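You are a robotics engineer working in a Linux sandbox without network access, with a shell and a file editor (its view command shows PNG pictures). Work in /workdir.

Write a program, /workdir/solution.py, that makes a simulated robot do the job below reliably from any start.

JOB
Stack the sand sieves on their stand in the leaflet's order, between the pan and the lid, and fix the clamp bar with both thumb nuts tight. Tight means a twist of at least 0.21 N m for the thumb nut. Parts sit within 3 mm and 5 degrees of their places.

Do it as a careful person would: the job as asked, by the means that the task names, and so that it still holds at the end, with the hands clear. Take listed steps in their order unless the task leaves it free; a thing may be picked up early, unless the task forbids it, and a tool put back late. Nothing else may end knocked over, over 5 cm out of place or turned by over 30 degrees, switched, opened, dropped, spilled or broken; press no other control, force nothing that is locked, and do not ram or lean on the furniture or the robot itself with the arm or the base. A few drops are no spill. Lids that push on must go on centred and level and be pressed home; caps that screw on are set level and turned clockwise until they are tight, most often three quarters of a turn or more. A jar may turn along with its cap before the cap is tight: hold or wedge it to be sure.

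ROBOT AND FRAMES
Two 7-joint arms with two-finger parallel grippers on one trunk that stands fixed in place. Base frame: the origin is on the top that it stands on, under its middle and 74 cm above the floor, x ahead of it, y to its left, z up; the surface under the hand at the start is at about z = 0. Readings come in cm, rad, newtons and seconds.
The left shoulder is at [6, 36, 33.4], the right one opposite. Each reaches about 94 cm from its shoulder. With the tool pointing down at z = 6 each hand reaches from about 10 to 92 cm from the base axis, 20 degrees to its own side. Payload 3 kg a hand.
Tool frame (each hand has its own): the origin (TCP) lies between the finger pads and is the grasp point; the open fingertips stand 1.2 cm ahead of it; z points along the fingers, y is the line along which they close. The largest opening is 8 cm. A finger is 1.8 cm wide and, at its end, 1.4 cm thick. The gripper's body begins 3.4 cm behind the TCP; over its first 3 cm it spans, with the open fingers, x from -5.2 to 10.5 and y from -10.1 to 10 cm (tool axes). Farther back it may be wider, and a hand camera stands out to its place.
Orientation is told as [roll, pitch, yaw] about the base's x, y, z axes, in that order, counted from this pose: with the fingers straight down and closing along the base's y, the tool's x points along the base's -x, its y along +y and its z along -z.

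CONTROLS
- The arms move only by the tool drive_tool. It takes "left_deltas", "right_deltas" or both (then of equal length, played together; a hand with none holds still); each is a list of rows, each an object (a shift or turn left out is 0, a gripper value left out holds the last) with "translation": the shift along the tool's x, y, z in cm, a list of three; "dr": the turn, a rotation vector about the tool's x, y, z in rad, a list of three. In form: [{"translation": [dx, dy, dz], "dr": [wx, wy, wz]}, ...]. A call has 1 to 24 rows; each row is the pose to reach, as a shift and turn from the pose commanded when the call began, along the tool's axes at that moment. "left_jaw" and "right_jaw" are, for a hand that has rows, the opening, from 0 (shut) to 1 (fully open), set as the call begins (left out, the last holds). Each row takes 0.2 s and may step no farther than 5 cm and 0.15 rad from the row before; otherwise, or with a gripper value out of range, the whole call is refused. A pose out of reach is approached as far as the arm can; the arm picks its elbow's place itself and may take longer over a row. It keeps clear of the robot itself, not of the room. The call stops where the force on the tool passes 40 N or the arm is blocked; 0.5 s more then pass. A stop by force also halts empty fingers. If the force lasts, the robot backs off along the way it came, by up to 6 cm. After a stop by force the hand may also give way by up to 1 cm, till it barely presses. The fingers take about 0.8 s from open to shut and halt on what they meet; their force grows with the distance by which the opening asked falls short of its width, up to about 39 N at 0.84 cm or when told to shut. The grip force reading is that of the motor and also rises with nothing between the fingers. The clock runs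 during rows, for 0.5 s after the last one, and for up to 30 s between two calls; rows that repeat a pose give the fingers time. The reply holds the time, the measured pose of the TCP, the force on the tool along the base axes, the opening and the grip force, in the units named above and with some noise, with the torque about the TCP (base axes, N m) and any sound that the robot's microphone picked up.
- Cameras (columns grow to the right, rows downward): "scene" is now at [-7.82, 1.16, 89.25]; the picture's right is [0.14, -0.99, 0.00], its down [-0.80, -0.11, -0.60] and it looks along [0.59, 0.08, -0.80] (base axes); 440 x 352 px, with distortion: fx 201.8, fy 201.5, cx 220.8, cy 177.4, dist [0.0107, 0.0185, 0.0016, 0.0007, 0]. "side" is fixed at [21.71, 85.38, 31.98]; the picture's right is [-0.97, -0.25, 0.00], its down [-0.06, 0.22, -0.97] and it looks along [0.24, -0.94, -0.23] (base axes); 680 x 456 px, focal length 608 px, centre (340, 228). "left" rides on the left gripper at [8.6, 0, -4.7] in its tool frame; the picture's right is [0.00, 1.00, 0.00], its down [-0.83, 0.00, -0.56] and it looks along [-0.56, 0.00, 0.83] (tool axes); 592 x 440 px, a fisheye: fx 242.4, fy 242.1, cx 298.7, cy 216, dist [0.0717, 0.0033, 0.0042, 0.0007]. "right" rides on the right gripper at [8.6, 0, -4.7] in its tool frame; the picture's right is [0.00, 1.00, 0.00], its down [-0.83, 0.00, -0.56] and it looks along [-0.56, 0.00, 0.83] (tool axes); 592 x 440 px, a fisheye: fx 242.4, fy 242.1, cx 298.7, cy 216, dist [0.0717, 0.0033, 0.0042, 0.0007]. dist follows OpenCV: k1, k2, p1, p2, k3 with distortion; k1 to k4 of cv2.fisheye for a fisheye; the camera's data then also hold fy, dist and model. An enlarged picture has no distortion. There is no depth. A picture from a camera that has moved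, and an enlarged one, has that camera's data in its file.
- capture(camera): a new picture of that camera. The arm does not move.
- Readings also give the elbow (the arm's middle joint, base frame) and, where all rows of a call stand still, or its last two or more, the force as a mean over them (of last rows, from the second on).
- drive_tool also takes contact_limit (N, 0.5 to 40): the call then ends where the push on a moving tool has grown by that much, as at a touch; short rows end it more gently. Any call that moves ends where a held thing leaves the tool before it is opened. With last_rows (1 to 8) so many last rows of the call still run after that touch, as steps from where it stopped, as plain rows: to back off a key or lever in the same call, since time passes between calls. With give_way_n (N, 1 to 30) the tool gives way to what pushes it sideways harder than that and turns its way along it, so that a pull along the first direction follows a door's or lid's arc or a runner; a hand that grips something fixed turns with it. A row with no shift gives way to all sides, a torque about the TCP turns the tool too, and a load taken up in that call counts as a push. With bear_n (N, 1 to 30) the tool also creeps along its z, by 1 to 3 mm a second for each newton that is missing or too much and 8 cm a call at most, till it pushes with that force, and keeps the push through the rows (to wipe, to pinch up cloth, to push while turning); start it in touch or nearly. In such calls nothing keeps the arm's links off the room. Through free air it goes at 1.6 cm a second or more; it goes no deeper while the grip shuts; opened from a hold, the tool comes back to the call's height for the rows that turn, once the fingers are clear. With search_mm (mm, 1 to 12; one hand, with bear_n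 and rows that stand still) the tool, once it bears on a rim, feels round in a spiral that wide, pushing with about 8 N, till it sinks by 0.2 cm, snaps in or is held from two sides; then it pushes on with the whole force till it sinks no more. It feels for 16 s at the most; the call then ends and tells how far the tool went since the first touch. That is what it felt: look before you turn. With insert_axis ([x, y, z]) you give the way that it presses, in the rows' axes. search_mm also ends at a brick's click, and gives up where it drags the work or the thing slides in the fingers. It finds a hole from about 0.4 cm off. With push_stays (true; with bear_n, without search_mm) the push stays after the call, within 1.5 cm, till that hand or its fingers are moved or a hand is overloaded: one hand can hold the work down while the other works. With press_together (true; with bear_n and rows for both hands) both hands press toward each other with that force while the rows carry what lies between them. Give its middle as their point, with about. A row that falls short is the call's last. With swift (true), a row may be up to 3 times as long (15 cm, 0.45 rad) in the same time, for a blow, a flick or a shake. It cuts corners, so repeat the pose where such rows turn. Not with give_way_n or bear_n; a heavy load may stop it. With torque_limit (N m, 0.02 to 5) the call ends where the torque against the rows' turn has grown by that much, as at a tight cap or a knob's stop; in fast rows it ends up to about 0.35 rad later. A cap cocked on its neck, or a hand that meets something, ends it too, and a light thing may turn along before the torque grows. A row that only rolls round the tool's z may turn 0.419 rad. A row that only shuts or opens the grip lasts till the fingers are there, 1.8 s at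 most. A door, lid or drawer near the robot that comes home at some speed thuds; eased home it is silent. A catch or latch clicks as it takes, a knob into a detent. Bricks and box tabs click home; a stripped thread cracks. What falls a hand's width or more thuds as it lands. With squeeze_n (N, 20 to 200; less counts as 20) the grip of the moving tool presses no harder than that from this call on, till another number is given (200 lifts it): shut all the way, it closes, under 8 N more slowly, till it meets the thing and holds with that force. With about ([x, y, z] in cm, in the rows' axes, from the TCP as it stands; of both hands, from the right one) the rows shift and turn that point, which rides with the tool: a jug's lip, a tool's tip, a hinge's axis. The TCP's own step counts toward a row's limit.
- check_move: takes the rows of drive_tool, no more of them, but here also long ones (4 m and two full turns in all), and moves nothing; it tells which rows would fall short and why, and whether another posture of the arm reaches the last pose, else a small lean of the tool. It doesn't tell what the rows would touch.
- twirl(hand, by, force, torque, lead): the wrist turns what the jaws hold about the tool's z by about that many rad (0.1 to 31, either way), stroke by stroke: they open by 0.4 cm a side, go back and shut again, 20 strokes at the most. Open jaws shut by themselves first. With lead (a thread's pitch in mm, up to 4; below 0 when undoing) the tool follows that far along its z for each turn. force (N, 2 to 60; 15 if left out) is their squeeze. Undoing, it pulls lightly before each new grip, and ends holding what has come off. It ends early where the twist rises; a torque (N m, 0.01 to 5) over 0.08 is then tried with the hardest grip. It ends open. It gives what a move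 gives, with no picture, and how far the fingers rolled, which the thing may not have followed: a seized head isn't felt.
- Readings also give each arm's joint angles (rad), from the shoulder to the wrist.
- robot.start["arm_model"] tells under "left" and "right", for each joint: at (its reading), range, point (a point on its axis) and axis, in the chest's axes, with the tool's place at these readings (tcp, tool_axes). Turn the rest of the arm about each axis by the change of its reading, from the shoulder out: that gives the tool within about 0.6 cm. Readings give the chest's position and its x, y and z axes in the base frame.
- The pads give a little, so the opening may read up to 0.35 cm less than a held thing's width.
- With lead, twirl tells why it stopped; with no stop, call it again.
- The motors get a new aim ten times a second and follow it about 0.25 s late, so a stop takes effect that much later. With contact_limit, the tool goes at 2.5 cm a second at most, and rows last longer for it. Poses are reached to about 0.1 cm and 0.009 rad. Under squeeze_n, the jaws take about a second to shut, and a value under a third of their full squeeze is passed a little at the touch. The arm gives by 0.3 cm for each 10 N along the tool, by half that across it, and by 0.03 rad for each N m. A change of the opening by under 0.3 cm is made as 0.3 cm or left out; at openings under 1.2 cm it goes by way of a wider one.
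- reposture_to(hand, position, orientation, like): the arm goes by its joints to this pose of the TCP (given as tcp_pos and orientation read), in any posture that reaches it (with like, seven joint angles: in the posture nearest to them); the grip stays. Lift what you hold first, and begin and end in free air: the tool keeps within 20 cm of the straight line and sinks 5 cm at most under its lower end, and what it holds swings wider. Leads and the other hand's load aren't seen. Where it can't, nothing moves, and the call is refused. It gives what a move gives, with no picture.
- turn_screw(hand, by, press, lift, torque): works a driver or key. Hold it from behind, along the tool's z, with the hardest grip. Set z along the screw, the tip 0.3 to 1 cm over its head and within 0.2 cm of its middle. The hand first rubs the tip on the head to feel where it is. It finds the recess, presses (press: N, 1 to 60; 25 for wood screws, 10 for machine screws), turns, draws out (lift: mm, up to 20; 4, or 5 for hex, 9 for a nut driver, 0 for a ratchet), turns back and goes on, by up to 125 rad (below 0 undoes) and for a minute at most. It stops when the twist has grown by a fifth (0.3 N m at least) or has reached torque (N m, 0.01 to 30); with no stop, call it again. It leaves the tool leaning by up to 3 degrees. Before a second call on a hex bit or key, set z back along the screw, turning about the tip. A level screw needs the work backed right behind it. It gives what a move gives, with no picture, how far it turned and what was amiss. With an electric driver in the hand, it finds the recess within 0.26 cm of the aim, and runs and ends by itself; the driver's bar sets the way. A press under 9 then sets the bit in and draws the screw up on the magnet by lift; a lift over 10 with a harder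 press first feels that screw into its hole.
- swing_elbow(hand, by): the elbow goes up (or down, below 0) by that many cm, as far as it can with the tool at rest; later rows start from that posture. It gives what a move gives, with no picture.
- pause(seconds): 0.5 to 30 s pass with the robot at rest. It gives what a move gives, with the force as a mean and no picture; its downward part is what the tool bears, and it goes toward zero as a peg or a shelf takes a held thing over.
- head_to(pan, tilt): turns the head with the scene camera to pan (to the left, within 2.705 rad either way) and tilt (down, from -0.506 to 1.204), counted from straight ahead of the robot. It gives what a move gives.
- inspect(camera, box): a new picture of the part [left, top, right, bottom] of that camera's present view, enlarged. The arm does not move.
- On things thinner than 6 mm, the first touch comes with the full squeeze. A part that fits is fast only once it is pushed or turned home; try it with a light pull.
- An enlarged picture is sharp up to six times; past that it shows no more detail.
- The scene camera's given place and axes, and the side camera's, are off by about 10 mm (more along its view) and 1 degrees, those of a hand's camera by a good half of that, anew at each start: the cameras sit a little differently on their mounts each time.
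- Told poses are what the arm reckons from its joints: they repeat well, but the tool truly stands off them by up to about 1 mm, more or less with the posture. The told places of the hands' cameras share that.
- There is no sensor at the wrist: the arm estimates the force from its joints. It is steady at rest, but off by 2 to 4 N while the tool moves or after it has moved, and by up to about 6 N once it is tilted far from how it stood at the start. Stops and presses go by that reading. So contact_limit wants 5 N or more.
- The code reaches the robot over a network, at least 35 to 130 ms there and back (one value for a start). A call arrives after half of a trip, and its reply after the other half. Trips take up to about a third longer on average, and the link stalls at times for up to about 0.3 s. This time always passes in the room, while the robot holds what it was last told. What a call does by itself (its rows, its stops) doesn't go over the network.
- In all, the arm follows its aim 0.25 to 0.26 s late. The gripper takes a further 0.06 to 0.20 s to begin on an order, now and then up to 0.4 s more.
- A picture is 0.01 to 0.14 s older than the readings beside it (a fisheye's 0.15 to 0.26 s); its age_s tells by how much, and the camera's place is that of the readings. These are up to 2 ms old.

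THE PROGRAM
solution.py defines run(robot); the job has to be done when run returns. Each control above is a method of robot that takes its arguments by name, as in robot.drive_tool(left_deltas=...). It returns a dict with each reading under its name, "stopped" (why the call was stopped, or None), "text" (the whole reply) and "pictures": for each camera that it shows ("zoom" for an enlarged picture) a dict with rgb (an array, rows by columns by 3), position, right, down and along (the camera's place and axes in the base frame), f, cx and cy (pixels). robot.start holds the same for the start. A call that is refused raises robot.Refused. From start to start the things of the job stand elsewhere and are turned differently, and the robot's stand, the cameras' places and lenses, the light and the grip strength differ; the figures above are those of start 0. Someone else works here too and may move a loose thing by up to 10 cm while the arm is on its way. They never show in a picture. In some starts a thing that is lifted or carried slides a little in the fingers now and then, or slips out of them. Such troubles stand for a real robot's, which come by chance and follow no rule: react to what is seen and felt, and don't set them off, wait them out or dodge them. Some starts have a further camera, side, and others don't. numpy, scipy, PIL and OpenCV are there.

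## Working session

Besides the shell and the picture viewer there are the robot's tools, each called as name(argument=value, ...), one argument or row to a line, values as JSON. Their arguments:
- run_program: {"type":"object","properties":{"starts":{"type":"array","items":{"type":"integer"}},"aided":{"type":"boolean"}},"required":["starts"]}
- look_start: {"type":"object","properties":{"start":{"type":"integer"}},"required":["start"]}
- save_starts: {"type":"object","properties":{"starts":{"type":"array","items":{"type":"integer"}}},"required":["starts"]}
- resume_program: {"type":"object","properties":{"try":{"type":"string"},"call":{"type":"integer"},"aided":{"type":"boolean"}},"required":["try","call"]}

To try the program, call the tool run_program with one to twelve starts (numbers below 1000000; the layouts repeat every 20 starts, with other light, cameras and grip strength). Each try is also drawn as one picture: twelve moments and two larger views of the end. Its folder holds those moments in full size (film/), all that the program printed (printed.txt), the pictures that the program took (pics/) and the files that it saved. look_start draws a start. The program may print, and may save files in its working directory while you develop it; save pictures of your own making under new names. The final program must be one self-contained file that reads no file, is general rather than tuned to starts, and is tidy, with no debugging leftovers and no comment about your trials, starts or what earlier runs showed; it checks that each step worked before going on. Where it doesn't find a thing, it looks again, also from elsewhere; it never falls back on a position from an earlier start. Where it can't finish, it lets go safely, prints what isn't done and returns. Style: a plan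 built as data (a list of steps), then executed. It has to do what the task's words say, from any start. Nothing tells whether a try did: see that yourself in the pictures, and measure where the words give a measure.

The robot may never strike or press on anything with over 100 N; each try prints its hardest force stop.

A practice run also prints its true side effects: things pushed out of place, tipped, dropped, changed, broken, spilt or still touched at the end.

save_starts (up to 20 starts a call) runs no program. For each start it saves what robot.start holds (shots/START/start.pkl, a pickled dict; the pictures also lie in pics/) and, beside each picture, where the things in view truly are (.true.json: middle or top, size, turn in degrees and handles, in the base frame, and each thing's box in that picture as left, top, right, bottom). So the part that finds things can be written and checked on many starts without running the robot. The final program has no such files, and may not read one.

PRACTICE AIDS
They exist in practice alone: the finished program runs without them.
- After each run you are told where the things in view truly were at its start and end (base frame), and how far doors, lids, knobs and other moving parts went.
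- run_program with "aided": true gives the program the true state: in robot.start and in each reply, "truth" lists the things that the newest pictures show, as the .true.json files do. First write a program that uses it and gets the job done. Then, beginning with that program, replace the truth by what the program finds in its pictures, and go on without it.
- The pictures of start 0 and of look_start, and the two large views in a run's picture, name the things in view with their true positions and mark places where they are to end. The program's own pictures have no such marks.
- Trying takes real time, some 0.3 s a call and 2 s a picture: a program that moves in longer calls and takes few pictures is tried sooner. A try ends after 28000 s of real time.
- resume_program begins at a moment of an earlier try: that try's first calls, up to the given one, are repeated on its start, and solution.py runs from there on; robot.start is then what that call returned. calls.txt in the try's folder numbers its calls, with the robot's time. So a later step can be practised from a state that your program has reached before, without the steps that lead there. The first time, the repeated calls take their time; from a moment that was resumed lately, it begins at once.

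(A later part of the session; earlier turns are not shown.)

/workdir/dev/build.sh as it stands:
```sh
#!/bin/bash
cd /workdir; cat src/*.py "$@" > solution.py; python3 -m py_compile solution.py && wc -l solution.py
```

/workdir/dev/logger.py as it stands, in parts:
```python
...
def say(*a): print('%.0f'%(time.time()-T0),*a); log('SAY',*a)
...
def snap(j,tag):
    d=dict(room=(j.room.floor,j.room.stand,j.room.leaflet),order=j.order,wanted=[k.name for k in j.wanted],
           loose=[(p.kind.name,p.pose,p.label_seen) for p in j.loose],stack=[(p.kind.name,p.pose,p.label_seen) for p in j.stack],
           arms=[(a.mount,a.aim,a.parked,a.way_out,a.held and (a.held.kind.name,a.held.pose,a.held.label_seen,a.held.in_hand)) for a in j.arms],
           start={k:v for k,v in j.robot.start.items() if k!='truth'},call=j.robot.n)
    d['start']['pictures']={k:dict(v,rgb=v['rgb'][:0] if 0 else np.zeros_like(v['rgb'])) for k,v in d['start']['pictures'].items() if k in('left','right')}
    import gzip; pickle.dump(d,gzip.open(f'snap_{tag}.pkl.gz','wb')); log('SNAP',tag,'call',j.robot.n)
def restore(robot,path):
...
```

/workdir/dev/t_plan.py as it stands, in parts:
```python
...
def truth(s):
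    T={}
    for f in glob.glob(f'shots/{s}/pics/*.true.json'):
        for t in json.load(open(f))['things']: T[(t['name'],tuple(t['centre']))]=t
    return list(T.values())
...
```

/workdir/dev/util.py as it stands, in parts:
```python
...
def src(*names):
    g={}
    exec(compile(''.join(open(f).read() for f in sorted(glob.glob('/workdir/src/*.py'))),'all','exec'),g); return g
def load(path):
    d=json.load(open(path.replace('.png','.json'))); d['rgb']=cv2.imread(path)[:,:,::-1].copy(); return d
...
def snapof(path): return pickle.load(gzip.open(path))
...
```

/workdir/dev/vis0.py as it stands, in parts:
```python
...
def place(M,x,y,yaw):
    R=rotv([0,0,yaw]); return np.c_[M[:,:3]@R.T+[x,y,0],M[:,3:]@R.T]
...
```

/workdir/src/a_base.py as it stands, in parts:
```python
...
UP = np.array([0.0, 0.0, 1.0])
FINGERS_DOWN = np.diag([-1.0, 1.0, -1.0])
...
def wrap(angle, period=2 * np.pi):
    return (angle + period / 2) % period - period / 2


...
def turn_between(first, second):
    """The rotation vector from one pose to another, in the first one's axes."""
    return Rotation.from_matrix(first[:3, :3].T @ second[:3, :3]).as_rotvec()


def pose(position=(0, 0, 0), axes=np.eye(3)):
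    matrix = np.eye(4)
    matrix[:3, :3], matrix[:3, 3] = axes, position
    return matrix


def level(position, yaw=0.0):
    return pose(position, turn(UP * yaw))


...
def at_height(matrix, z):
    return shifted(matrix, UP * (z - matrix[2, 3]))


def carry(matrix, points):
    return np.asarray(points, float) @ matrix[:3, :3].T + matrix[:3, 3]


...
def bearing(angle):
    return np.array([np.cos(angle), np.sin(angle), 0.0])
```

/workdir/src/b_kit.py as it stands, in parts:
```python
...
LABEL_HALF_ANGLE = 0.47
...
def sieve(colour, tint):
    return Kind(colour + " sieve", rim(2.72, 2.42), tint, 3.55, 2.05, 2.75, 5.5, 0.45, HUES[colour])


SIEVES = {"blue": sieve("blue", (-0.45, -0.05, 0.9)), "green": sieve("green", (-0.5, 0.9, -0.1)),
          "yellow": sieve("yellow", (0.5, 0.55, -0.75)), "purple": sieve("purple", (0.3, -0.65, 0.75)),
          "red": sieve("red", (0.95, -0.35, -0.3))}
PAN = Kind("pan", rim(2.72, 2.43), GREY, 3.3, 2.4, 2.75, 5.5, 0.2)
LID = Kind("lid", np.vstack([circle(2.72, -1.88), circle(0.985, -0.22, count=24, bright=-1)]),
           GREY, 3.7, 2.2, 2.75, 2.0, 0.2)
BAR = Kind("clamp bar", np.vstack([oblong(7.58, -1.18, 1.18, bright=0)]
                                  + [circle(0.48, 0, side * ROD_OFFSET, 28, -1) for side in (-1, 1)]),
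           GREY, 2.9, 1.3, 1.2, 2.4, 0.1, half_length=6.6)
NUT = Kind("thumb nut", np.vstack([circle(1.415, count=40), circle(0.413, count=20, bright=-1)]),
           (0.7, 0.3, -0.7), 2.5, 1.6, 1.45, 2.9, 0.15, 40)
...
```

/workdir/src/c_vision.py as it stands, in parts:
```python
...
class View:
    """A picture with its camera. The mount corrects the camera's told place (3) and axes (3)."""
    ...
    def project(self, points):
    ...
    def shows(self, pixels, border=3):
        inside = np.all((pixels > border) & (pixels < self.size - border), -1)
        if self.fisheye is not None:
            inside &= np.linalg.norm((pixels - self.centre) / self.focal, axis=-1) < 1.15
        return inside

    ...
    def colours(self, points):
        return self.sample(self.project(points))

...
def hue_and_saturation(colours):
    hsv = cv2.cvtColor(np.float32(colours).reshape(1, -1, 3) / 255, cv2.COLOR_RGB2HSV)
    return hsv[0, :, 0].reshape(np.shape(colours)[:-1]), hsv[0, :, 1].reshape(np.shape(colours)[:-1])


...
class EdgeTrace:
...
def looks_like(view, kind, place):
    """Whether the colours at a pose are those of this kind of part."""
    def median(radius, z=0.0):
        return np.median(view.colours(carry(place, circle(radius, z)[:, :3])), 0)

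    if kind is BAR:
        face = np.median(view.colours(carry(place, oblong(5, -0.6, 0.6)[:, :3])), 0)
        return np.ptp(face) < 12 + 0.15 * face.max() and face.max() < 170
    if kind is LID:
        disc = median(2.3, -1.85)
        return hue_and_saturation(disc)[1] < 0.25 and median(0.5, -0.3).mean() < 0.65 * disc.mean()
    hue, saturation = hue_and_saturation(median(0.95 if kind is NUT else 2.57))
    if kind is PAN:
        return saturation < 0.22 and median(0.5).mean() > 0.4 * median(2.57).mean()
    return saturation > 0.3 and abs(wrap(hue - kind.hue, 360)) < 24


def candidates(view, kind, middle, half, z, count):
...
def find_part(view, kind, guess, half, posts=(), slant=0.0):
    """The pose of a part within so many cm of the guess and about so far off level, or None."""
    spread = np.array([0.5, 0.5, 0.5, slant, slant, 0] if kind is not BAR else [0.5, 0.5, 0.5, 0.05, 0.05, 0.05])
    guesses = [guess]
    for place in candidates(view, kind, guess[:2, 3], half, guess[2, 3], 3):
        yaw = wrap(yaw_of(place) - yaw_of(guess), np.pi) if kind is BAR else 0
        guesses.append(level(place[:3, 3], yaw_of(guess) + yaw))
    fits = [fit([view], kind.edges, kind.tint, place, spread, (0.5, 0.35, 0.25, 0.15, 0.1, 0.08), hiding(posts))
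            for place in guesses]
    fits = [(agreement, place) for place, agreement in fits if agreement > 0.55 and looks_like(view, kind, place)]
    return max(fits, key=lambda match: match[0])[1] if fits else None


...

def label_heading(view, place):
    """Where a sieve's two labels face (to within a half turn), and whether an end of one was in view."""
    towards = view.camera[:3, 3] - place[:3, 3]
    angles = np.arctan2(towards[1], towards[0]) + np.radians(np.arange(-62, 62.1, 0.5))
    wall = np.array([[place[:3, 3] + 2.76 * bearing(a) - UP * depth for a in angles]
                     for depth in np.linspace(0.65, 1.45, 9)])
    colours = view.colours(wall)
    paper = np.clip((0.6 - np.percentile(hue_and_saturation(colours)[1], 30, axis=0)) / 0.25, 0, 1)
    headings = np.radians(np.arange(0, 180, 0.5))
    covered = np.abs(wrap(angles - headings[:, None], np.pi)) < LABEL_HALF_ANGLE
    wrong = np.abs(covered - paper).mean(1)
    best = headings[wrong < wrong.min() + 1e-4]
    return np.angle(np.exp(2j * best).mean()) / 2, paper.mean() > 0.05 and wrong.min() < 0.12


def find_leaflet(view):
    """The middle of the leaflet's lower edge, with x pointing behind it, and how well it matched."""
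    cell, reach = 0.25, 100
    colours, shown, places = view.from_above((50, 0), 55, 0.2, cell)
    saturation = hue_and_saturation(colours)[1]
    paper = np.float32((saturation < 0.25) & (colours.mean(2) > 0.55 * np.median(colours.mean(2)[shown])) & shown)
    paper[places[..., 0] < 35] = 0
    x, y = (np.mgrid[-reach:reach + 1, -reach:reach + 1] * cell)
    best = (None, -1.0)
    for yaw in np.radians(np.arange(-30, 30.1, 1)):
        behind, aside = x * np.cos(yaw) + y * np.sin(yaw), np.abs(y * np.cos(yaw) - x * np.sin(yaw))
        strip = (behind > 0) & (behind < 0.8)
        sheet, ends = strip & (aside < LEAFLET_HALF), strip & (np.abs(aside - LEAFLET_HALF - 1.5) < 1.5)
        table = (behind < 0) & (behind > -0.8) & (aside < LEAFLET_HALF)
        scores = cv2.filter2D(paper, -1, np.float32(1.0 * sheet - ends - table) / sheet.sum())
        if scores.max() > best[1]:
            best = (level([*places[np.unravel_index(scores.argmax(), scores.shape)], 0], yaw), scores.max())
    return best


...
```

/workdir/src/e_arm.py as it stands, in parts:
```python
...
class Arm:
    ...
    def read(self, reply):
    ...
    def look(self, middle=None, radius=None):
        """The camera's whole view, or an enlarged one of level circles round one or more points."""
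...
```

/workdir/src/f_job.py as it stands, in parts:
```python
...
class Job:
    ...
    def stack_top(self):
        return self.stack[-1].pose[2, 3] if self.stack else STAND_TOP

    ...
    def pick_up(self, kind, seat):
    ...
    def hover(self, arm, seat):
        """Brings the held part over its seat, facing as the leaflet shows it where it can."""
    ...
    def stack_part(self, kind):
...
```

View /workdir/start0/pics/000_side.png

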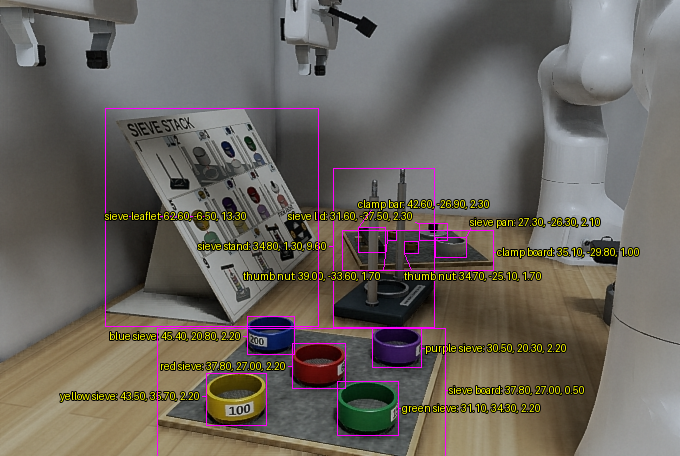

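```bash
cd /workdir && ls runs/018_start0 runs/018_start0/pics | head -150; cat runs/018_start0/printed.txt; cat dev/mont.py; ls view
```

```text
runs/018_start0:
calls.txt
film
film.png
log.txt
pics
printed.txt
snap_blue.pkl.gz
snap_green.pkl.gz
snap_pan.pkl.gz
snap_yellow.pkl.gz
solution.py

runs/018_start0/pics:
080_zoom.json
080_zoom.png
089_zoom.json
089_zoom.png
097_zoom.json
097_zoom.png
103_zoom.json
103_zoom.png
104_zoom.json
104_zoom.png
110_zoom.json
110_zoom.png
117_zoom.json
117_zoom.png
124_zoom.json
124_zoom.png
132_zoom.json
132_zoom.png
138_zoom.json
138_zoom.png
139_zoom.json
139_zoom.png
143_zoom.json
143_zoom.png
150_zoom.json
150_zoom.png
158_zoom.json
158_zoom.png
166_zoom.json
166_zoom.png
174_zoom.json
174_zoom.png
175_zoom.json
175_zoom.png
179_zoom.json
179_zoom.png
186_zoom.json
186_zoom.png
194_zoom.json
194_zoom.png
202_zoom.json
202_zoom.png
207_zoom.json
207_zoom.png
208_zoom.json
208_zoom.png
213_zoom.json
213_zoom.png
219_zoom.json
219_zoom.png
227_zoom.json
227_zoom.png
231_zoom.json
231_zoom.png
236_zoom.json
236_zoom.png
243_zoom.json
243_zoom.png
251_zoom.json
251_zoom.png
252_zoom.json
252_zoom.png
79 pan
141   inhand [-0.11  0.11 -0.17] tilt 0.3 below-guess [-0.06 -0.02  0.  ] 0.8703703703703703
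147   seated [ 0.07 -0.03  0.43] [-1.7 -0.4  0.8] stopped in row 6 (right hand): the force on the tool changed by as much as was asked; the commanded pose now lies on the row's line, as far along as the tool got
154   after (array([ 0.03, -0.08,  0.05]), np.float64(4.454083672734885), np.float64(0.5156648128725626))
155 blue sieve
212   inhand [ 0.01 -0.   -0.46] tilt 0.3 below-guess [ 0.24  0.03 -0.03] 0.6851851851851852
219   seated [ 0.02  0.   -0.11] [ 1.1 -1.1  0.5] stopped in row 9 (left hand): the force on the tool changed by as much as was asked; the commanded pose now lies on the row's line, as far along as the tool got
225   after (array([ 0.01, -0.01, -0.09]), np.float64(6.412789172480962), np.float64(0.16107285799926974))
227 green sieve
288   inhand [ 0.02 -0.02 -0.38] tilt 0.5 below-guess [0.   0.02 0.02] 0.9814814814814815
296   seated [ 0.05 -0.01 -0.04] [ 0.5 -2.7  0.5] stopped in row 9 (left hand): the force on the tool changed by as much as was asked; the commanded pose now lies on the row's line, as far along as the tool got
302   after (array([-0.04, -0.01, -0.02]), np.float64(8.445196540896422), np.float64(0.19030808987488648))
303 yellow sieve
351   inhand [-0.01  0.01 -0.37] tilt 0.1 below-guess [-0.06  0.02  0.  ] 0.9629629629629629
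356   seated [ 0.   -0.03 -0.11] [ 1.7 -1.8  1.7] stopped in row 8 (left hand): the force on the tool changed by as much as was asked; the commanded pose now lies on the row's line, as far along as the tool got
362   after (array([ 0.01, -0.03, -0.07]), np.float64(10.427343991556166), np.float64(0.2350428500761536))
363 purple sieve
Traceback (most recent call last):
  File "solution.py", line 1136, in run
    say(k.name); j.stack_part(k); snap(j,k.name.split()[0])
                 ~~~~~~~~~~~~^^^
  File "solution.py", line 1060, in stack_part
    self.look_at_held(arm)
    ~~~~~~~~~~~~~~~~~^^^^^
  File "solution.py", line 1024, in look_at_held
    raise Trouble(f"the {part.kind.name} is not seen in the fingers")
<run_path>.Trouble: the purple sieve is not seen in the fingers
import sys
from PIL import Image
out=sys.argv[1]; cols=int(sys.argv[2]); fs=sys.argv[3:]
ims=[]
for f in fs:
    r=f.endswith('@'); im=Image.open(f.rstrip('@')).convert('RGB')
    ims.append(im.rotate(180) if r else im)
w=max(i.width for i in ims); h=max(i.height for i in ims)
W=Image.new('RGB',(w*cols,h*((len(ims)+cols-1)//cols)))
for i,im in enumerate(ims): W.paste(im,(w*(i%cols),h*(i//cols)))
W.save(out)
a.png
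b.png
m.png
scenes.png
```

```bash
cd /workdir && P=runs/018_start0/pics; python3 dev/mont.py view/m.png 3 $P/252_zoom.png $P/175_zoom.png $P/104_zoom.png $P/110_zoom.png $P/213_zoom.png $P/236_zoom.png; python3 -c "
from PIL import Image; print(Image.open('view/m.png').size)"
```

```text
(1776, 1184)
```

View /workdir/view/m.png

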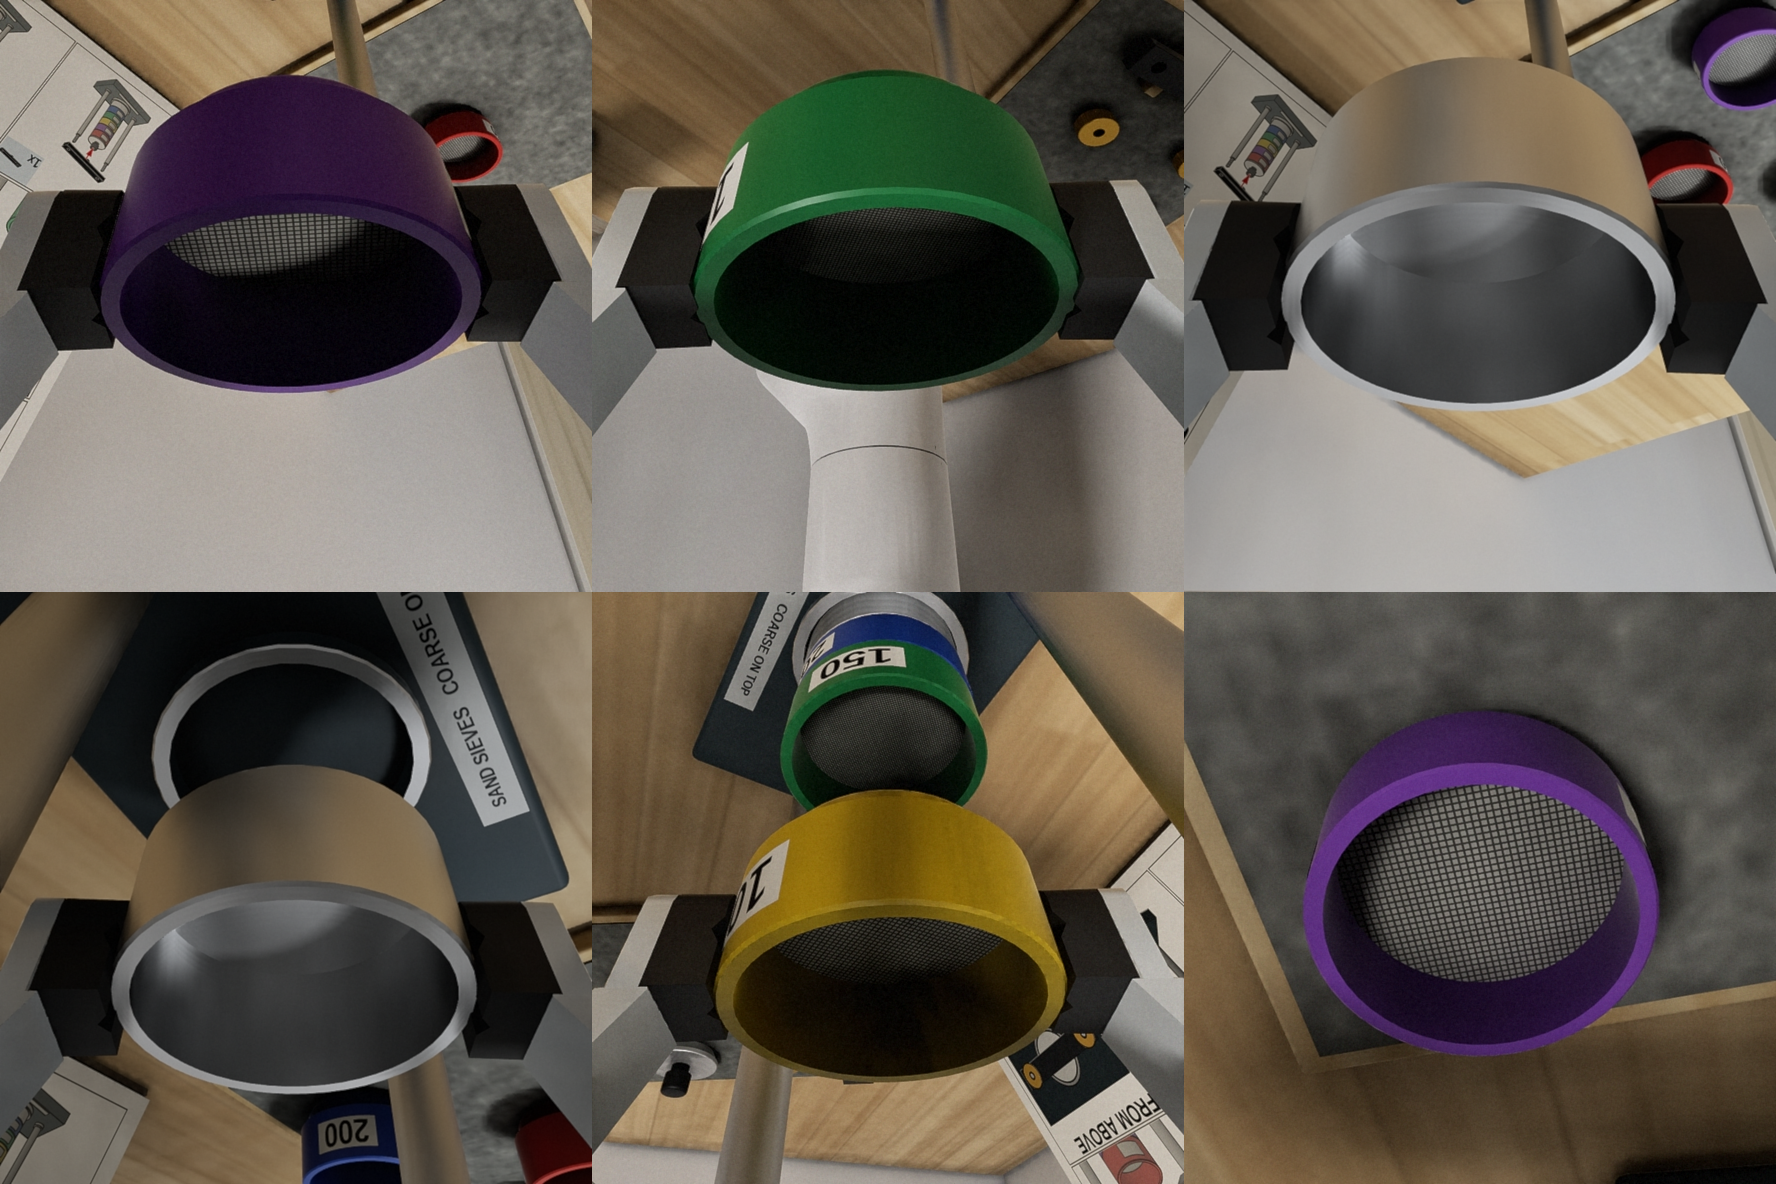

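```bash
cd /workdir && python3 - <<'E'
import re
p='src/c_vision.py'; s=open(p).read()
old=s[s.index('def label_heading'):s.index('def find_leaflet')]
new='''def label_heading(view, place):
    """Where a sieve's two labels face (to within a half turn), and whether an end of one was in view."""
    towards = view.camera[:3, 3] - place[:3, 3]
    facing = np.arctan2(towards[1], towards[0])
    angles = facing + np.radians(np.arange(-56, 56.1, 0.5))
    wall = np.array([[place[:3, 3] + 2.76 * bearing(a) - UP * depth for a in angles]
                     for depth in np.linspace(0.6, 1.3, 8)])
    paper = 1 - np.percentile(hue_and_saturation(view.colours(wall))[1], 25, axis=0)
    steps = np.convolve(paper, np.r_[np.ones(7), 0, -np.ones(7)] / 7, "valid")
    headings = np.radians(np.arange(0, 180, 0.5))
    scores = sum(-side * np.interp(wrap(headings + side * LABEL_HALF_ANGLE - facing, np.pi), angles[7:-7] - facing,
                                   steps, 0, 0) for side in (-1, 1))
    seen = scores.max() > 0.25 and np.hypot(*towards[:2]) > PAN.radius + 0.2 * towards[2]
    return (headings[scores.argmax()] if seen else facing + np.pi / 2), seen


'''
s=s.replace(old,new)
s=s.replace('''    hue, saturation = hue_and_saturation(median(0.95 if kind is NUT else 2.57))
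    if kind is PAN:
        return saturation < 0.22 and median(0.5).mean() > 0.4 * median(2.57).mean()
    return''','''    if kind is PAN:
        edge = median(2.57)
        return hue_and_saturation(edge)[1] < 0.22 and median(0.5).mean() > 0.4 * edge.mean()
    hue, saturation = hue_and_saturation(median(0.95 if kind is NUT else 2.57, -0.3))
    return''')
open(p,'w').write(s)
p='src/b_kit.py'; s=open(p).read()
s=s.replace('tint, 3.55, 2.05,','tint, 3.5, 2.0,')
open(p,'w').write(s)
E
cat dev/t_det.py; sed -n 1,30p dev/t_plan.py; ls runs/012_start0/pics | grep png | tr '\n' ' '; grep -n SNAP runs/018_start0/log.txt; ls runs/008_start9/pics | grep png | tr '\n' ' '
```

```text
sys=__import__('sys'); sys.path.insert(0,'dev')
from util import *
globals().update(src())
for s in (0,9,17):
    T=json.load(open(f'shots/{s}/pics/000_scene.true.json'))['things']
    def tr(n): return [t for t in T if t['name']==n]
    for arm in ('left','right'):
        F=sorted(glob.glob(f'runs/008_start{s}/pics/*_{arm}.png'))[1:]
        m=np.load(f'dev/mount_{s}{arm[0].upper()}.npy') if (s,arm)!=(9,'left') else np.zeros(6)
        for f in F[:5:2]:
            v=View(load(f),m); t=time.time(); out=[]
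            for k,n in ([(k,k.name) for k in SIEVES.values()] if arm=='left' else [(PAN,'sieve pan'),(LID,'sieve lid'),(BAR,'clamp bar'),(NUT,'thumb nut')]):
                r=find_parts(v,k,(35,25 if arm=='left' else -25),25,len(tr(n)))
                for a,p in r:
                    e=min((p[:2,3]-x['centre'][:2] for x in tr(n)),key=np.linalg.norm)
                    lab=''
                    if arm=='left':
                        h,ok=label_heading(v,p); lab=f" L{np.degrees(wrap(h-np.radians(tr(n)[0]['yaw']+90),np.pi)):.0f}{'' if ok else '?'}"
                    out.append(f"{n[:6] if arm=='left' else k.name} {a:.2f} {np.linalg.norm(e):.2f} z{p[2,3]:.2f}{lab}")
                if len(r)<len(tr(n)): out.append(n+' MISSING')
            p,a=find_stand(v,(32,0),20); x=tr('sieve stand')[0]
            out.append(f"stand {a:.2f} {np.linalg.norm(p[:2,3]-x['centre'][:2]):.2f} {np.degrees(wrap(yaw_of(p)-np.radians(x['yaw']))):.1f}")
            p,a=find_leaflet(v); x=tr('sieve leaflet')[0]
            out.append(f"leaf {a:.2f} {carry(p,[9.65,0,0])[:2]-x['centre'][:2]} {read_leaflet(v,p)}")
            print(s,arm,' | '.join(out),'%.1fs'%(time.time()-t))
sys=__import__('sys'); sys.path.insert(0,'dev')
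from util import *
globals().update(src())
def truth(s):
    T={}
    for f in glob.glob(f'shots/{s}/pics/*.true.json'):
        for t in json.load(open(f))['things']: T[(t['name'],tuple(t['centre']))]=t
    return list(T.values())
def ways(C,grasp):
    out=(grasp[:3,3]-C.shoulder)*[1,1,0]; r=np.linalg.norm(out)
    if r<21.5: return [[shifted(at_height(grasp,7.7),out/r*(22.5-r)),at_height(grasp,6.2),grasp]]
    return [[at_height(grasp,z),grasp] for z in (11,7.7)]
if __name__=='__main__':
  rng=np.random.default_rng(0)
  for s in map(int,sys.argv[1:]):
    st=pickle.load(open(f'shots/{s}/start.pkl','rb')); T=truth(s); N={t['name']:t for t in T}
    C={side:Chain(st['arm_model'][side],pose(st['chest position'])) for side in('left','right')}
    stand=level(N['sieve stand']['centre'][:2]+[0],np.radians(N['sieve stand']['yaw']))
    lf=level(N['sieve leaflet']['centre'][:2]+[0],np.radians(N['sieve leaflet']['yaw']+90))@pose([-9.65,0,0])
    park={side:plan_posture(C[side],Room(),C[side].rest,[downward((42,42*sg,33),np.pi)])[0] for side,sg in(('left',1),('right',-1))}
    for t in T:
        K={'sieve pan':PAN,'sieve lid':LID,'clamp bar':BAR,'thumb nut':NUT,**{k.name:k for k in SIEVES.values()}}.get(t['name'])
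        if K is None: continue
        side='left' if K in SIEVES.values() else 'right'; o='right' if side=='left' else 'left'; c=C[side]
        room=Room(3.8,stand,lf,C[o].spheres(park[o]))
        y=np.radians(t['yaw'])
        H=[y,y+np.pi] if K is BAR else [y+np.radians(a) for a in(28.5,-28.5,151.5,208.5)] if side=='left' else np.radians(np.arange(0,360,20))
        load=[(x*K.half_length,0,0.3,max(K.radius,1.5)) for x in(-1,0,1)]
        t0=time.time()
        P=t['centre'][:2]+[K.rests_on+K.height-K.grip_depth]
000_left.png 000_right.png 000_scene.png 000_side.png 008_right.png 013_left.png 014_zoom.png 018_zoom.png 021_zoom.png 025_zoom.png 029_zoom.png 032_zoom.png 036_zoom.png 041_zoom.png 045_zoom.png 048_zoom.png 052_zoom.png 056_zoom.png 060_zoom.png 064_right.png 065_zoom.png 066_zoom.png 067_zoom.png 068_zoom.png 069_zoom.png 074_left.png 075_zoom.png 076_zoom.png 077_zoom.png 078_zoom.png 079_zoom.png 087_zoom.png 095_zoom.png 35:155 SNAP pan call 96
69:227 SNAP blue call 125
106:303 SNAP green call 157
141:363 SNAP yellow call 187
000_left.png 000_right.png 000_scene.png 000_side.png 008_left.png 009_zoom.png 013_left.png 014_zoom.png 018_left.png 019_zoom.png 022_left.png 023_zoom.png 027_left.png 028_zoom.png 031_left.png 032_zoom.png 036_left.png 037_zoom.png 040_left.png 041_zoom.png 045_left.png 046_zoom.png 051_right.png 052_zoom.png 055_right.png 056_zoom.png 060_right.png 061_zoom.png 064_right.png 065_zoom.png 069_right.png 070_zoom.png 074_right.png 075_zoom.png 078_right.png 079_zoom.png 083_right.png 084_zoom.png 087_right.png 088_zoom.png 
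```

```bash
cd /workdir && sed -n '60,75p;92,100p;183,192p' runs/018_start0/calls.txt; sed -n '1,4p;136,145p' runs/018_start0/log.txt | cut -c1-200
cat > dev/t_lab.py <<'E'
sys=__import__('sys'); sys.path.insert(0,'dev')
from util import *
globals().update(src())
from t_plan import truth
for s in (0,9,17):
    T={t['name']:t for t in truth(s)}
    m=np.load(f'dev/mount_{s}L.npy') if s!=9 else np.zeros(6)
    F=sorted(glob.glob(f'runs/008_start{s}/pics/0[0-4]*_[lz]*.png'))[1:]
    if s==0:
        F+=sorted(glob.glob('runs/012_start0/pics/07[5-9]_zoom.png'))+[f'runs/018_start0/pics/{n}_zoom.png' for n in (124,158,194,227,231,236)]
        m=snapof('runs/012_start0/snap_found.pkl.gz')['arms'][0][0]
    for f in F:
        v=View(load(f),m); out=[]
        for k in SIEVES.values():
            t=T[k.name]; g=level(t['centre'][:2]+[3.5])
            if not v.shows(v.project(g[:3,3]),20): continue
            p=find_part(v,k,g,1.5)
            if p is None: out.append(k.name[:3]+' none'); continue
            h,ok=label_heading(v,p); tw=v.camera[:3,3]-p[:3,3]
            out.append(f"{k.name[:3]} {np.degrees(wrap(h-np.radians(t['yaw']+90),np.pi)):.0f}{'' if ok else '?'} (e{np.degrees(np.arctan2(np.hypot(*tw[:2]),tw[2])):.0f})")
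        if out: print(s,f[-13:-4],' | '.join(out))
E
python3 dev/t_lab.py
```

```text
60 89.0 s pause
61 89.0 s capture
62 89.1 s inspect
63 89.3 s inspect
64 89.5 s inspect
65 89.7 s inspect
66 89.8 s inspect
67 90.9 s pause
68 94.0 s reposture_to
69 96.7 s reposture_to
70 99.3 s reposture_to
71 100.3 s drive_tool
72 101.4 s pause
73 101.4 s inspect
74 101.5 s check_move
75 102.3 s drive_tool
92 130.9 s drive_tool
93 132.5 s drive_tool
94 134.6 s drive_tool
95 135.7 s pause
96 135.7 s inspect
97 137.6 s drive_tool
98 141.2 s reposture_to
99 143.6 s reposture_to
100 144.6 s drive_tool
183 262.3 s drive_tool
184 264.4 s drive_tool
185 265.5 s pause
186 265.6 s inspect
187 267.0 s drive_tool
188 272.2 s reposture_to
189 274.4 s reposture_to
190 276.4 s reposture_to
191 277.5 s drive_tool
192 278.6 s pause
79 SAY pan
83 67 reposture_to {'hand': 'left', 'position': [36.0, 46.0, 50.0], 'orientation': [0.0, 0.0, -0.0], 'like': [-0.14, -0.76, -0.12, 2.31, -0.08, 1.58, -0.23]} -> t94.0 p[35.95, 46.02, 50.0] o[-0.003, -
86 68 reposture_to {'hand': 'right', 'position': [56.28, -25.15, 32.97], 'orientation': [0.8, -0.04, -0.72], 'like': [-0.36, -0.3, 0.5, 2.52, 1.33, 0.6, -0.18]} -> t96.7 p[56.29, -25.16, 32.96] o[0.80
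88 69 reposture_to {'hand': 'right', 'position': [27.33, -26.31, 10.5], 'orientation': [0.0, 0.0, -2.09], 'like': [-0.57, 0.16, 1.12, 2.72, 2.75, -0.38, -0.13]} -> t99.3 p[27.21, -26.34, 10.5] o[0.003
360 184 drive_tool {'left_deltas': ([-0.02, 0.01, -4.0], [0.0, 0.0, 0.0], 2), 'contact_limit': 10} -> t264.4 p[34.89, 1.22, 14.01] o[0.002, -0.004, -1.236] q[ 0.48  0.08  0.39  2.56 -0.07  0.5  -0.31]
361 185 pause {'seconds': 0.5} ->  []
362 186 inspect {'camera': 'left', 'box': [206, 179, 389, 324]} ->  
362 SAY   after (array([ 0.01, -0.03, -0.07]), np.float64(10.427343991556166), np.float64(0.2350428500761536))
363 187 drive_tool {'left_deltas': ([-0.01, 0.02, -9.99], [0.002, 0.004, 0.002], 4)} -> t267.0 p[34.86, 1.3, 24.03] o[-0.004, 0.003, -1.238] q[ 0.48 -0.17  0.39  2.5   0.09  0.8  -0.43] F[1.1, -2.3, -
363 SNAP yellow call 187
363 SAY purple sieve
369 188 reposture_to {'hand': 'left', 'position': [36.56, 11.11, 23.9], 'orientation': [0.53, 0.2, -2.09], 'like': [0.8, -0.44, -0.19, 2.9, -1.12, 0.34, -0.52]} -> t272.2 p[36.54, 11.13, 23.88] o[0.52
372 189 reposture_to {'hand': 'left', 'position': [32.05, 20.1, 18.13], 'orientation': [0.47, 0.19, -2.91], 'like': [0.78, -0.27, -0.76, 2.9, -2.12, -0.27, -0.78]} -> t274.4 p[31.98, 20.11, 18.1] o[0.
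374 190 reposture_to {'hand': 'left', 'position': [30.53, 20.42, 10.5], 'orientation': [0.0, 0.0, -3.08], 'like': [1.22, 0.26, -0.77, 2.54, -2.73, -0.45, 0.15]} -> t276.4 p[30.54, 20.41, 10.55] o[0.00
0 /008_left blu -4? (e34) | gre -7? (e17) | yel 3? (e33) | pur 7? (e15) | red -1 (e18)
0 /009_zoom blu -4? (e34) | gre -7? (e17) | yel 3? (e33) | pur 7? (e15) | red -0 (e18)
0 /013_left blu -2 (e28) | gre 9? (e30) | yel 24? (e38) | pur -76? (e6) | red -37? (e18)
0 /014_zoom gre -2 (e30) | pur -76? (e6) | red 0 (e19)
0 /018_left blu 4 (e36) | gre 77? (e6) | yel -18? (e23) | pur -11? (e30) | red 34? (e18)
0 /019_zoom blu 2 (e36) | gre 76? (e6) | pur -11? (e30) | red -1 (e18)
0 /022_left blu 2 (e30) | gre -2 (e24) | yel 13? (e7) | pur 2 (e36) | red -27? (e18)
0 /023_zoom blu 1 (e30) | yel 13? (e7) | pur 1 (e36) | red 0 (e18)
0 /027_left blu -73? (e17) | gre -3 (e34) | yel 1 (e19) | pur 2 (e35) | red -0 (e18)
0 /028_zoom blu -73? (e17) | gre -2 (e34) | yel 1 (e19) | pur 1 (e35) | red -0 (e18)
0 /031_left blu 3 (e35) | gre -7 (e52) | pur none | red -5 (e44)
0 /040_left blu -2 (e42)
0 /045_left blu none | gre none | yel none | pur -7? (e42) | red none
0 /075_zoom blu -6? (e32)
0 /076_zoom gre -15? (e13)
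0 /077_zoom yel -1? (e30)
0 /078_zoom pur 12? (e15)
0 /079_zoom red -0 (e17)
0 /124_zoom blu 1 (e35)
0 /158_zoom gre -2 (e35)
0 /194_zoom yel -1 (e35)
0 /227_zoom pur -0 (e35)
0 /231_zoom pur 0 (e35)
0 /236_zoom pur -11? (e35)
9 /008_left blu -2 (e32) | gre -10? (e17) | yel 0 (e33) | pur -1? (e17) | red 86? (e16)
9 /009_zoom blu -2 (e32) | gre -10? (e18) | yel 0 (e33) | pur -1? (e17) | red 86? (e16)
9 /013_left blu 0 (e24) | gre 5? (e31) | yel 1 (e38) | pur -69? (e7) | red -36? (e18)
9 /014_zoom gre 5? (e31) | pur -69? (e7) | red -36? (e18)
9 /018_left blu -2 (e36) | gre 78? (e8) | yel -1 (e21) | pur -18? (e33) | red 19? (e18)
9 /019_zoom blu -2 (e36) | gre 77? (e8) | pur 1 (e33) | red -2 (e18)
9 /022_left blu 1? (e31) | gre -2 (e26) | yel -26? (e7) | pur 2 (e39) | red -40? (e21)
9 /023_zoom blu 1? (e32) | gre -1 (e26) | yel -26? (e7) | pur 0 (e39) | red 0 (e21)
9 /027_left blu 0 (e20) | gre -3 (e36) | yel 2? (e23) | pur 2 (e37) | red -2 (e22)
9 /028_zoom blu 1 (e20) | gre -1 (e36) | yel 2? (e23) | pur 0 (e38) | red -1 (e22)
9 /031_left blu -4 (e39) | gre none | yel none | pur -3 (e47) | red -3 (e49)
9 /040_left blu 2 (e37)
9 /045_left blu none | gre none | yel none | pur 4? (e45) | red -11? (e53)
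17 /008_left blu -18? (e28) | gre -72? (e20) | yel 2 (e31) | pur -14? (e13) | red -78? (e13)
17 /009_zoom blu 3 (e28) | gre -72? (e20) | yel 1 (e31) | pur -14? (e13) | red -78? (e13)
17 /013_left blu 7? (e19) | gre none | yel none | pur -86? (e13) | red -12? (e16)
17 /014_zoom blu 7? (e19) | gre 2 (e32) | pur -87? (e13) | red -12? (e16)
17 /018_left blu none | gre -15? (e4) | yel 76? (e19) | pur -16? (e31) | red 24? (e17)
17 /019_zoom gre -15? (e4) | pur -16? (e31) | red 25? (e17)
17 /022_left blu 3 (e31) | gre 28? (e21) | yel -19? (e4) | pur none | red -31? (e22)
17 /023_zoom blu 2 (e31) | gre 28? (e21) | yel -19? (e4) | pur 2 (e39) | red 2 (e22)
17 /027_left blu -2 (e22) | gre 6? (e33) | yel 4? (e20) | pur none | red -2 (e24)
17 /028_zoom blu -1 (e22) | gre 6? (e33) | yel 4? (e20) | pur 2 (e40) | red 0 (e24)
17 /031_left blu 6 (e34) | gre none | pur none | red none
17 /040_left blu none
17 /045_left blu none | gre none | yel none | pur -1? (e44) | red none
```

```bash
cd /workdir && cat > dev/x3.py <<'E'
def run(robot):
    j=restore(robot,'/workdir/runs/018_start0/snap_yellow.pkl.gz'); j.robot.n=188
    for k in [SIEVES['purple'],SIEVES['red'],LID]:
        say(k.name); j.stack_part(k); snap(j,k.name.split()[0])
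    seat=at_height(j.room.stand,j.stack_top()+BAR.rise)
    arm=j.pick_up(BAR,seat); say(arm.side,arm.opening,arm.held.in_hand[:3,3],np.degrees(turn_between(pose(axes=FINGERS_DOWN),arm.held.in_hand)))
    arm.look()
    j.hover(arm,seat); snap(j,'barhover')
    arm.look()
    for s in (-1,1): arm.look(carry(j.room.stand,[s*6,0,20.5]),3)
E
sed -i 's/r.n=d\[.call.\]; j=Job(r)/r.n=d["call"]+1; j=Job(r)/' dev/logger.py; sed -i 's/; j.robot.n=188//' dev/x3.py
sed -i 's/if agreement > 0.55 and looks_like/if agreement > 0.5 and looks_like/' src/c_vision.py
dev/build.sh dev/logger.py dev/x3.py
```

```text
1144 solution.py
```

resume_program(
  try="runs/018_start0",
  call=187,
)

```text
start 0: the program crashed; ended at 392 s after 96 calls; force stops 0; side effects: sv lid is still touched; picture: runs/019_start0/film.png
truly, at the start (base frame, cm): sieve stand middle [34.8, 1.3, 9.6], turned -100.0 degrees; sieve pan middle [27.3, -26.3, 2.1], turned -69.0 degrees; blue sieve middle [45.4, 20.8, 2.2], turned -17.0 degrees; green sieve middle [31.1, 34.3, 2.2], turned -92.0 degrees; yellow sieve middle [43.5, 35.7, 2.2], turned -150.0 degrees; purple sieve middle [30.5, 20.3, 2.2], turned -92.0 degrees; red sieve middle [37.8, 27.0, 2.2], turned -92.0 degrees; sieve lid middle [31.6, -37.5, 2.3], turned -69.0 degrees; clamp bar middle [42.6, -26.9, 2.3], turned -69.0 degrees; thumb nut middle [34.7, -25.1, 1.7], turned -69.0 degrees; thumb nut middle [39.0, -33.6, 1.7], turned -152.0 degrees; sieve leaflet middle [62.6, -6.5, 13.3], turned -90.0 degrees; clamp board middle [35.1, -29.8, 1.0], turned -69.0 degrees; sieve board middle [37.8, 27.0, 0.5], turned -92.0 degrees
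truly, at the end (base frame, cm): sieve stand middle [34.8, 1.3, 9.6], turned -100.0 degrees; sieve pan middle [34.9, 1.3, 3.3], turned 103.0 degrees; blue sieve middle [34.9, 1.3, 5.2], turned -101.0 degrees; green sieve middle [34.9, 1.2, 7.2], turned 35.0 degrees; yellow sieve middle [34.9, 1.2, 9.2], turned -99.0 degrees; purple sieve middle [34.9, 1.2, 11.2], turned 79.0 degrees; red sieve middle [34.9, 1.2, 13.2], turned -101.0 degrees; sieve lid middle [34.9, 1.2, 22.8], turned -177.0 degrees; clamp bar middle [42.6, -26.9, 2.3], turned -69.0 degrees; thumb nut middle [34.7, -25.1, 1.7], turned -69.0 degrees; thumb nut middle [39.0, -33.6, 1.7], turned -152.0 degrees; sieve leaflet middle [62.6, -6.5, 13.3], turned -90.0 degrees; sieve board middle [37.8, 27.0, 0.5], turned -92.0 degrees; clamp board middle [35.1, -29.8, 1.0], turned -69.0 degrees
253 purple sieve
331   inhand [-0.06  0.06 -0.36] tilt 0.7 below-guess [-0.01 -0.04  0.  ] 0.5925925925925926
341   seated [ 0.05 -0.05 -0.04] [ 1.7 -3.3  0.3] stopped in row 9 (left hand): the force on the tool changed by as much as was asked; the commanded pose now lies on the row's line, as far along as the tool got
348   after (array([ 0.03, -0.11, -0.  ]), np.float64(12.427241647423099), np.float64(0.3346964414781374))
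350 red sieve
400   inhand [-0.04  0.04 -0.37] tilt 0.3 below-guess [0.01 0.04 0.02] 0.6545454545454545
408   seated [-0.02  0.01  0.01] [ 0.8 -1.9  0.9] stopped in row 8 (left hand): the force on the tool changed by as much as was asked; the commanded pose now lies on the row's line, as far along as the tool got
415   after (array([-0.05,  0.03,  0.01]), np.float64(14.439008483448339), np.float64(0.4248931335872734))
416 lid
Traceback (most recent call last):
  File "solution.py", line 1138, in run
    say(k.name); j.stack_part(k); snap(j,k.name.split()[0])
                 ~~~~~~~~~~~~^^^
  File "solution.py", line 1062, in stack_part
    self.look_at_held(arm)
    ~~~~~~~~~~~~~~~~~^^^^^
  File "solution.py", line 1026, in look_at_held
    raise Trouble(f"the {part.kind.name} is not seen in the fingers")
<run_path>.Trouble: the lid is not seen in the fingers
```

```bash
cd /workdir && ls runs/019_start0/pics/*.png | tail -6; python3 dev/mont.py view/m.png 2 $(ls runs/019_start0/pics/*.png | tail -4); tail -22 runs/019_start0/log.txt | cut -c1-330
```

```text
runs/019_start0/pics/293_zoom.png
runs/019_start0/pics/300_zoom.png
runs/019_start0/pics/307_zoom.png
runs/019_start0/pics/315_zoom.png
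runs/019_start0/pics/322_zoom.png
runs/019_start0/pics/323_zoom.png
416 SAY lid
421 263 reposture_to {'hand': 'left', 'position': [36.0, 46.0, 50.0], 'orientation': [0.0, 0.0, -0.0], 'like': [-0.14, -0.76, -0.12, 2.31, -0.08, 1.58, -0.23]} -> t366.2 p[36.0, 45.98, 50.01] o[-0.002, 0.004, -0.004] q[-0.14 -0.75 -0.12  2.31 -0.08  1.59 -0.23] F[2.1, -2.6, -1.6] T[0.27, 0.18, -0.06] w6.72 []
424 264 reposture_to {'hand': 'right', 'position': [56.55, -50.9, 33.34], 'orientation': [-0.79, 0.28, 0.97], 'like': [0.33, -0.27, -0.56, 2.48, -1.39, 0.59, -0.24]} -> t368.7 p[56.63, -50.9, 33.33] o[-0.794, 0.288, 0.976] q[ 0.29 -0.27 -0.52  2.48 -1.38  0.57 -0.24] F[1.7, -0.7, 0.2] T[0.18, -0.02, -0.32] w6.66 []
427 265 reposture_to {'hand': 'right', 'position': [31.58, -37.46, 10.5], 'orientation': [0.0, 0.0, 2.79], 'like': [0.82, 0.21, -1.01, 2.66, -2.69, -0.41, -0.25]} -> t371.2 p[31.61, -37.46, 10.52] o[0.0, -0.002, 2.793] q[ 0.82  0.21 -1.01  2.65 -2.69 -0.41 -0.26] F[-1.0, 0.4, -1.2] T[0.13, 0.06, -0.24] w6.66 []
428 266 drive_tool {'right_deltas': ([0, 0, 0], [0], 1), 'right_jaw': 0.48} -> t372.4 p[31.63, -37.46, 10.51] o[0.0, -0.002, 2.793] q[ 0.81  0.21 -1.01  2.65 -2.68 -0.42 -0.26] F[-1.0, 0.4, -1.2] T[0.12, 0.07, -0.23] w3.76 ["right joints allow a turn about the tool's z of: [2.967, -3.491]"]
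429 267 pause {'seconds': 0.5} ->  []
430 268 inspect {'camera': 'right', 'box': [228, 154, 373, 279]} ->  
430 269 check_move {'right_deltas': ([0.07, 0.07, 7.03], [0.0, 0.0, -0.0], 3)} ->  ['every row is in reach']
431 270 drive_tool {'right_deltas': ([0.07, 0.07, 0.0], [0.0, 0.0, -0.0], 1)} -> t374.4 p[31.64, -37.56, 10.51] o[0.0, -0.002, 2.793] q[ 0.81  0.21 -1.01  2.65 -2.68 -0.42 -0.26] F[-0.5, 0.9, -0.3] T[-0.02, 0.09, -0.18] w3.76 ["right joints allow a turn about the tool's z of: [2.967, -3.491]"]
434 271 drive_tool {'right_deltas': ([-0.0, 0.0, 7.03], [0.0, 0.0, 0.0], 3), 'contact_limit': 10} -> t377.8 p[31.58, -37.58, 3.45] o[0.002, -0.004, 2.793] q[ 0.2   0.35 -0.49  2.69 -2.27 -0.21 -0.77] F[-1.3, 0.0, -0.4] T[-0.04, -0.11, 0.14] w3.76 ["right joints allow a turn about the tool's z of: [3.491, -3.491]"]
437 272 drive_tool {'right_deltas': ([0, 0, 0], [0], 5), 'right_jaw': 0.0} -> t379.7 p[31.58, -37.57, 3.47] o[0.0, -0.004, 2.793] q[ 0.2   0.35 -0.49  2.69 -2.27 -0.21 -0.77] F[-1.4, 0.0, -0.2] T[-0.01, -0.1, 0.16] w1.86 ["right joints allow a turn about the tool's z of: [3.491, -3.491]"]
440 273 drive_tool {'right_deltas': ([-0.0, 0.0, -7.03], [0.0, 0.0, 0.0], 3)} -> t380.9 p[31.61, -37.57, 10.48] o[0.0, -0.004, 2.793] q[ 0.84  0.22 -1.04  2.66 -2.66 -0.42 -0.29] F[-2.3, 0.0, -1.2] T[0.05, -0.22, -0.25] w1.86 ["right joints allow a turn about the tool's z of: [2.967, -3.491]"]
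441 274 pause {'seconds': 0.5} ->  []
443 275 inspect {'camera': 'right', 'box': [203, 253, 398, 376]} ->  
446 276 reposture_to {'hand': 'right', 'position': [40.16, -24.27, 12.47], 'orientation': [-0.3, 0.3, 2.35], 'like': [0.83, -0.04, -0.7, 2.78, -1.94, 0.08, -0.35]} REFUSED it found no way there; nothing moved
449 277 reposture_to {'hand': 'right', 'position': [36.97, -29.53, 10.46], 'orientation': [-0.18, 0.19, 2.6], 'like': [0.83, 0.09, -0.87, 2.72, -2.3, -0.17, -0.32]} -> t384.6 p[37.0, -29.59, 10.51] o[-0.175, 0.192, 2.597] q[ 0.83  0.09 -0.86  2.71 -2.34 -0.17 -0.27] F[-1.7, -0.3, -0.5] T[0.13, -0.24, -0.31] w1.86 []
451 278 reposture_to {'hand': 'right', 'position': [40.16, -24.27, 12.47], 'orientation': [-0.3, 0.3, 2.35], 'like': [0.83, -0.04, -0.7, 2.78, -1.94, 0.08, -0.35]} -> t385.9 p[40.17, -24.3, 12.48] o[-0.3, 0.304, 2.351] q[ 0.85 -0.05 -0.72  2.78 -1.93  0.08 -0.36] F[-2.0, -0.4, -1.1] T[0.22, -0.26, -0.29] w1.86 []
456 279 reposture_to {'hand': 'right', 'position': [43.48, -10.03, 24.44], 'orientation': [-0.54, -0.17, 1.46], 'like': [0.84, -0.25, -0.3, 2.71, -1.12, 0.3, 0.13]} -> t388.6 p[43.55, -10.1, 24.42] o[-0.545, -0.166, 1.466] q[ 0.84 -0.25 -0.31  2.71 -1.13  0.29  0.14] F[-2.1, -2.1, -1.1] T[0.4, -0.23, -0.16] w1.86 []
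460 280 reposture_to {'hand': 'right', 'position': [34.84, 1.29, 24.0], 'orientation': [0.0, 0.0, 0.91], 'like': [0.79, -0.1, 0.13, 2.44, 0.02, 0.8, -0.01]} -> t390.8 p[34.83, 1.24, 24.01] o[-0.002, -0.002, 0.906] q[ 0.8  -0.1   0.11  2.45  0.01  0.79 -0.  ] F[-0.1, -1.3, -2.9] T[0.26, -0.11, -0.14] w1.86 []
462 281 pause {'seconds': 0.5} ->  []
464 282 inspect {'camera': 'right', 'box': [235, 80, 366, 204]} ->  
465 283 inspect {'camera': 'right', 'box': [204, 253, 401, 376]} ->  
```

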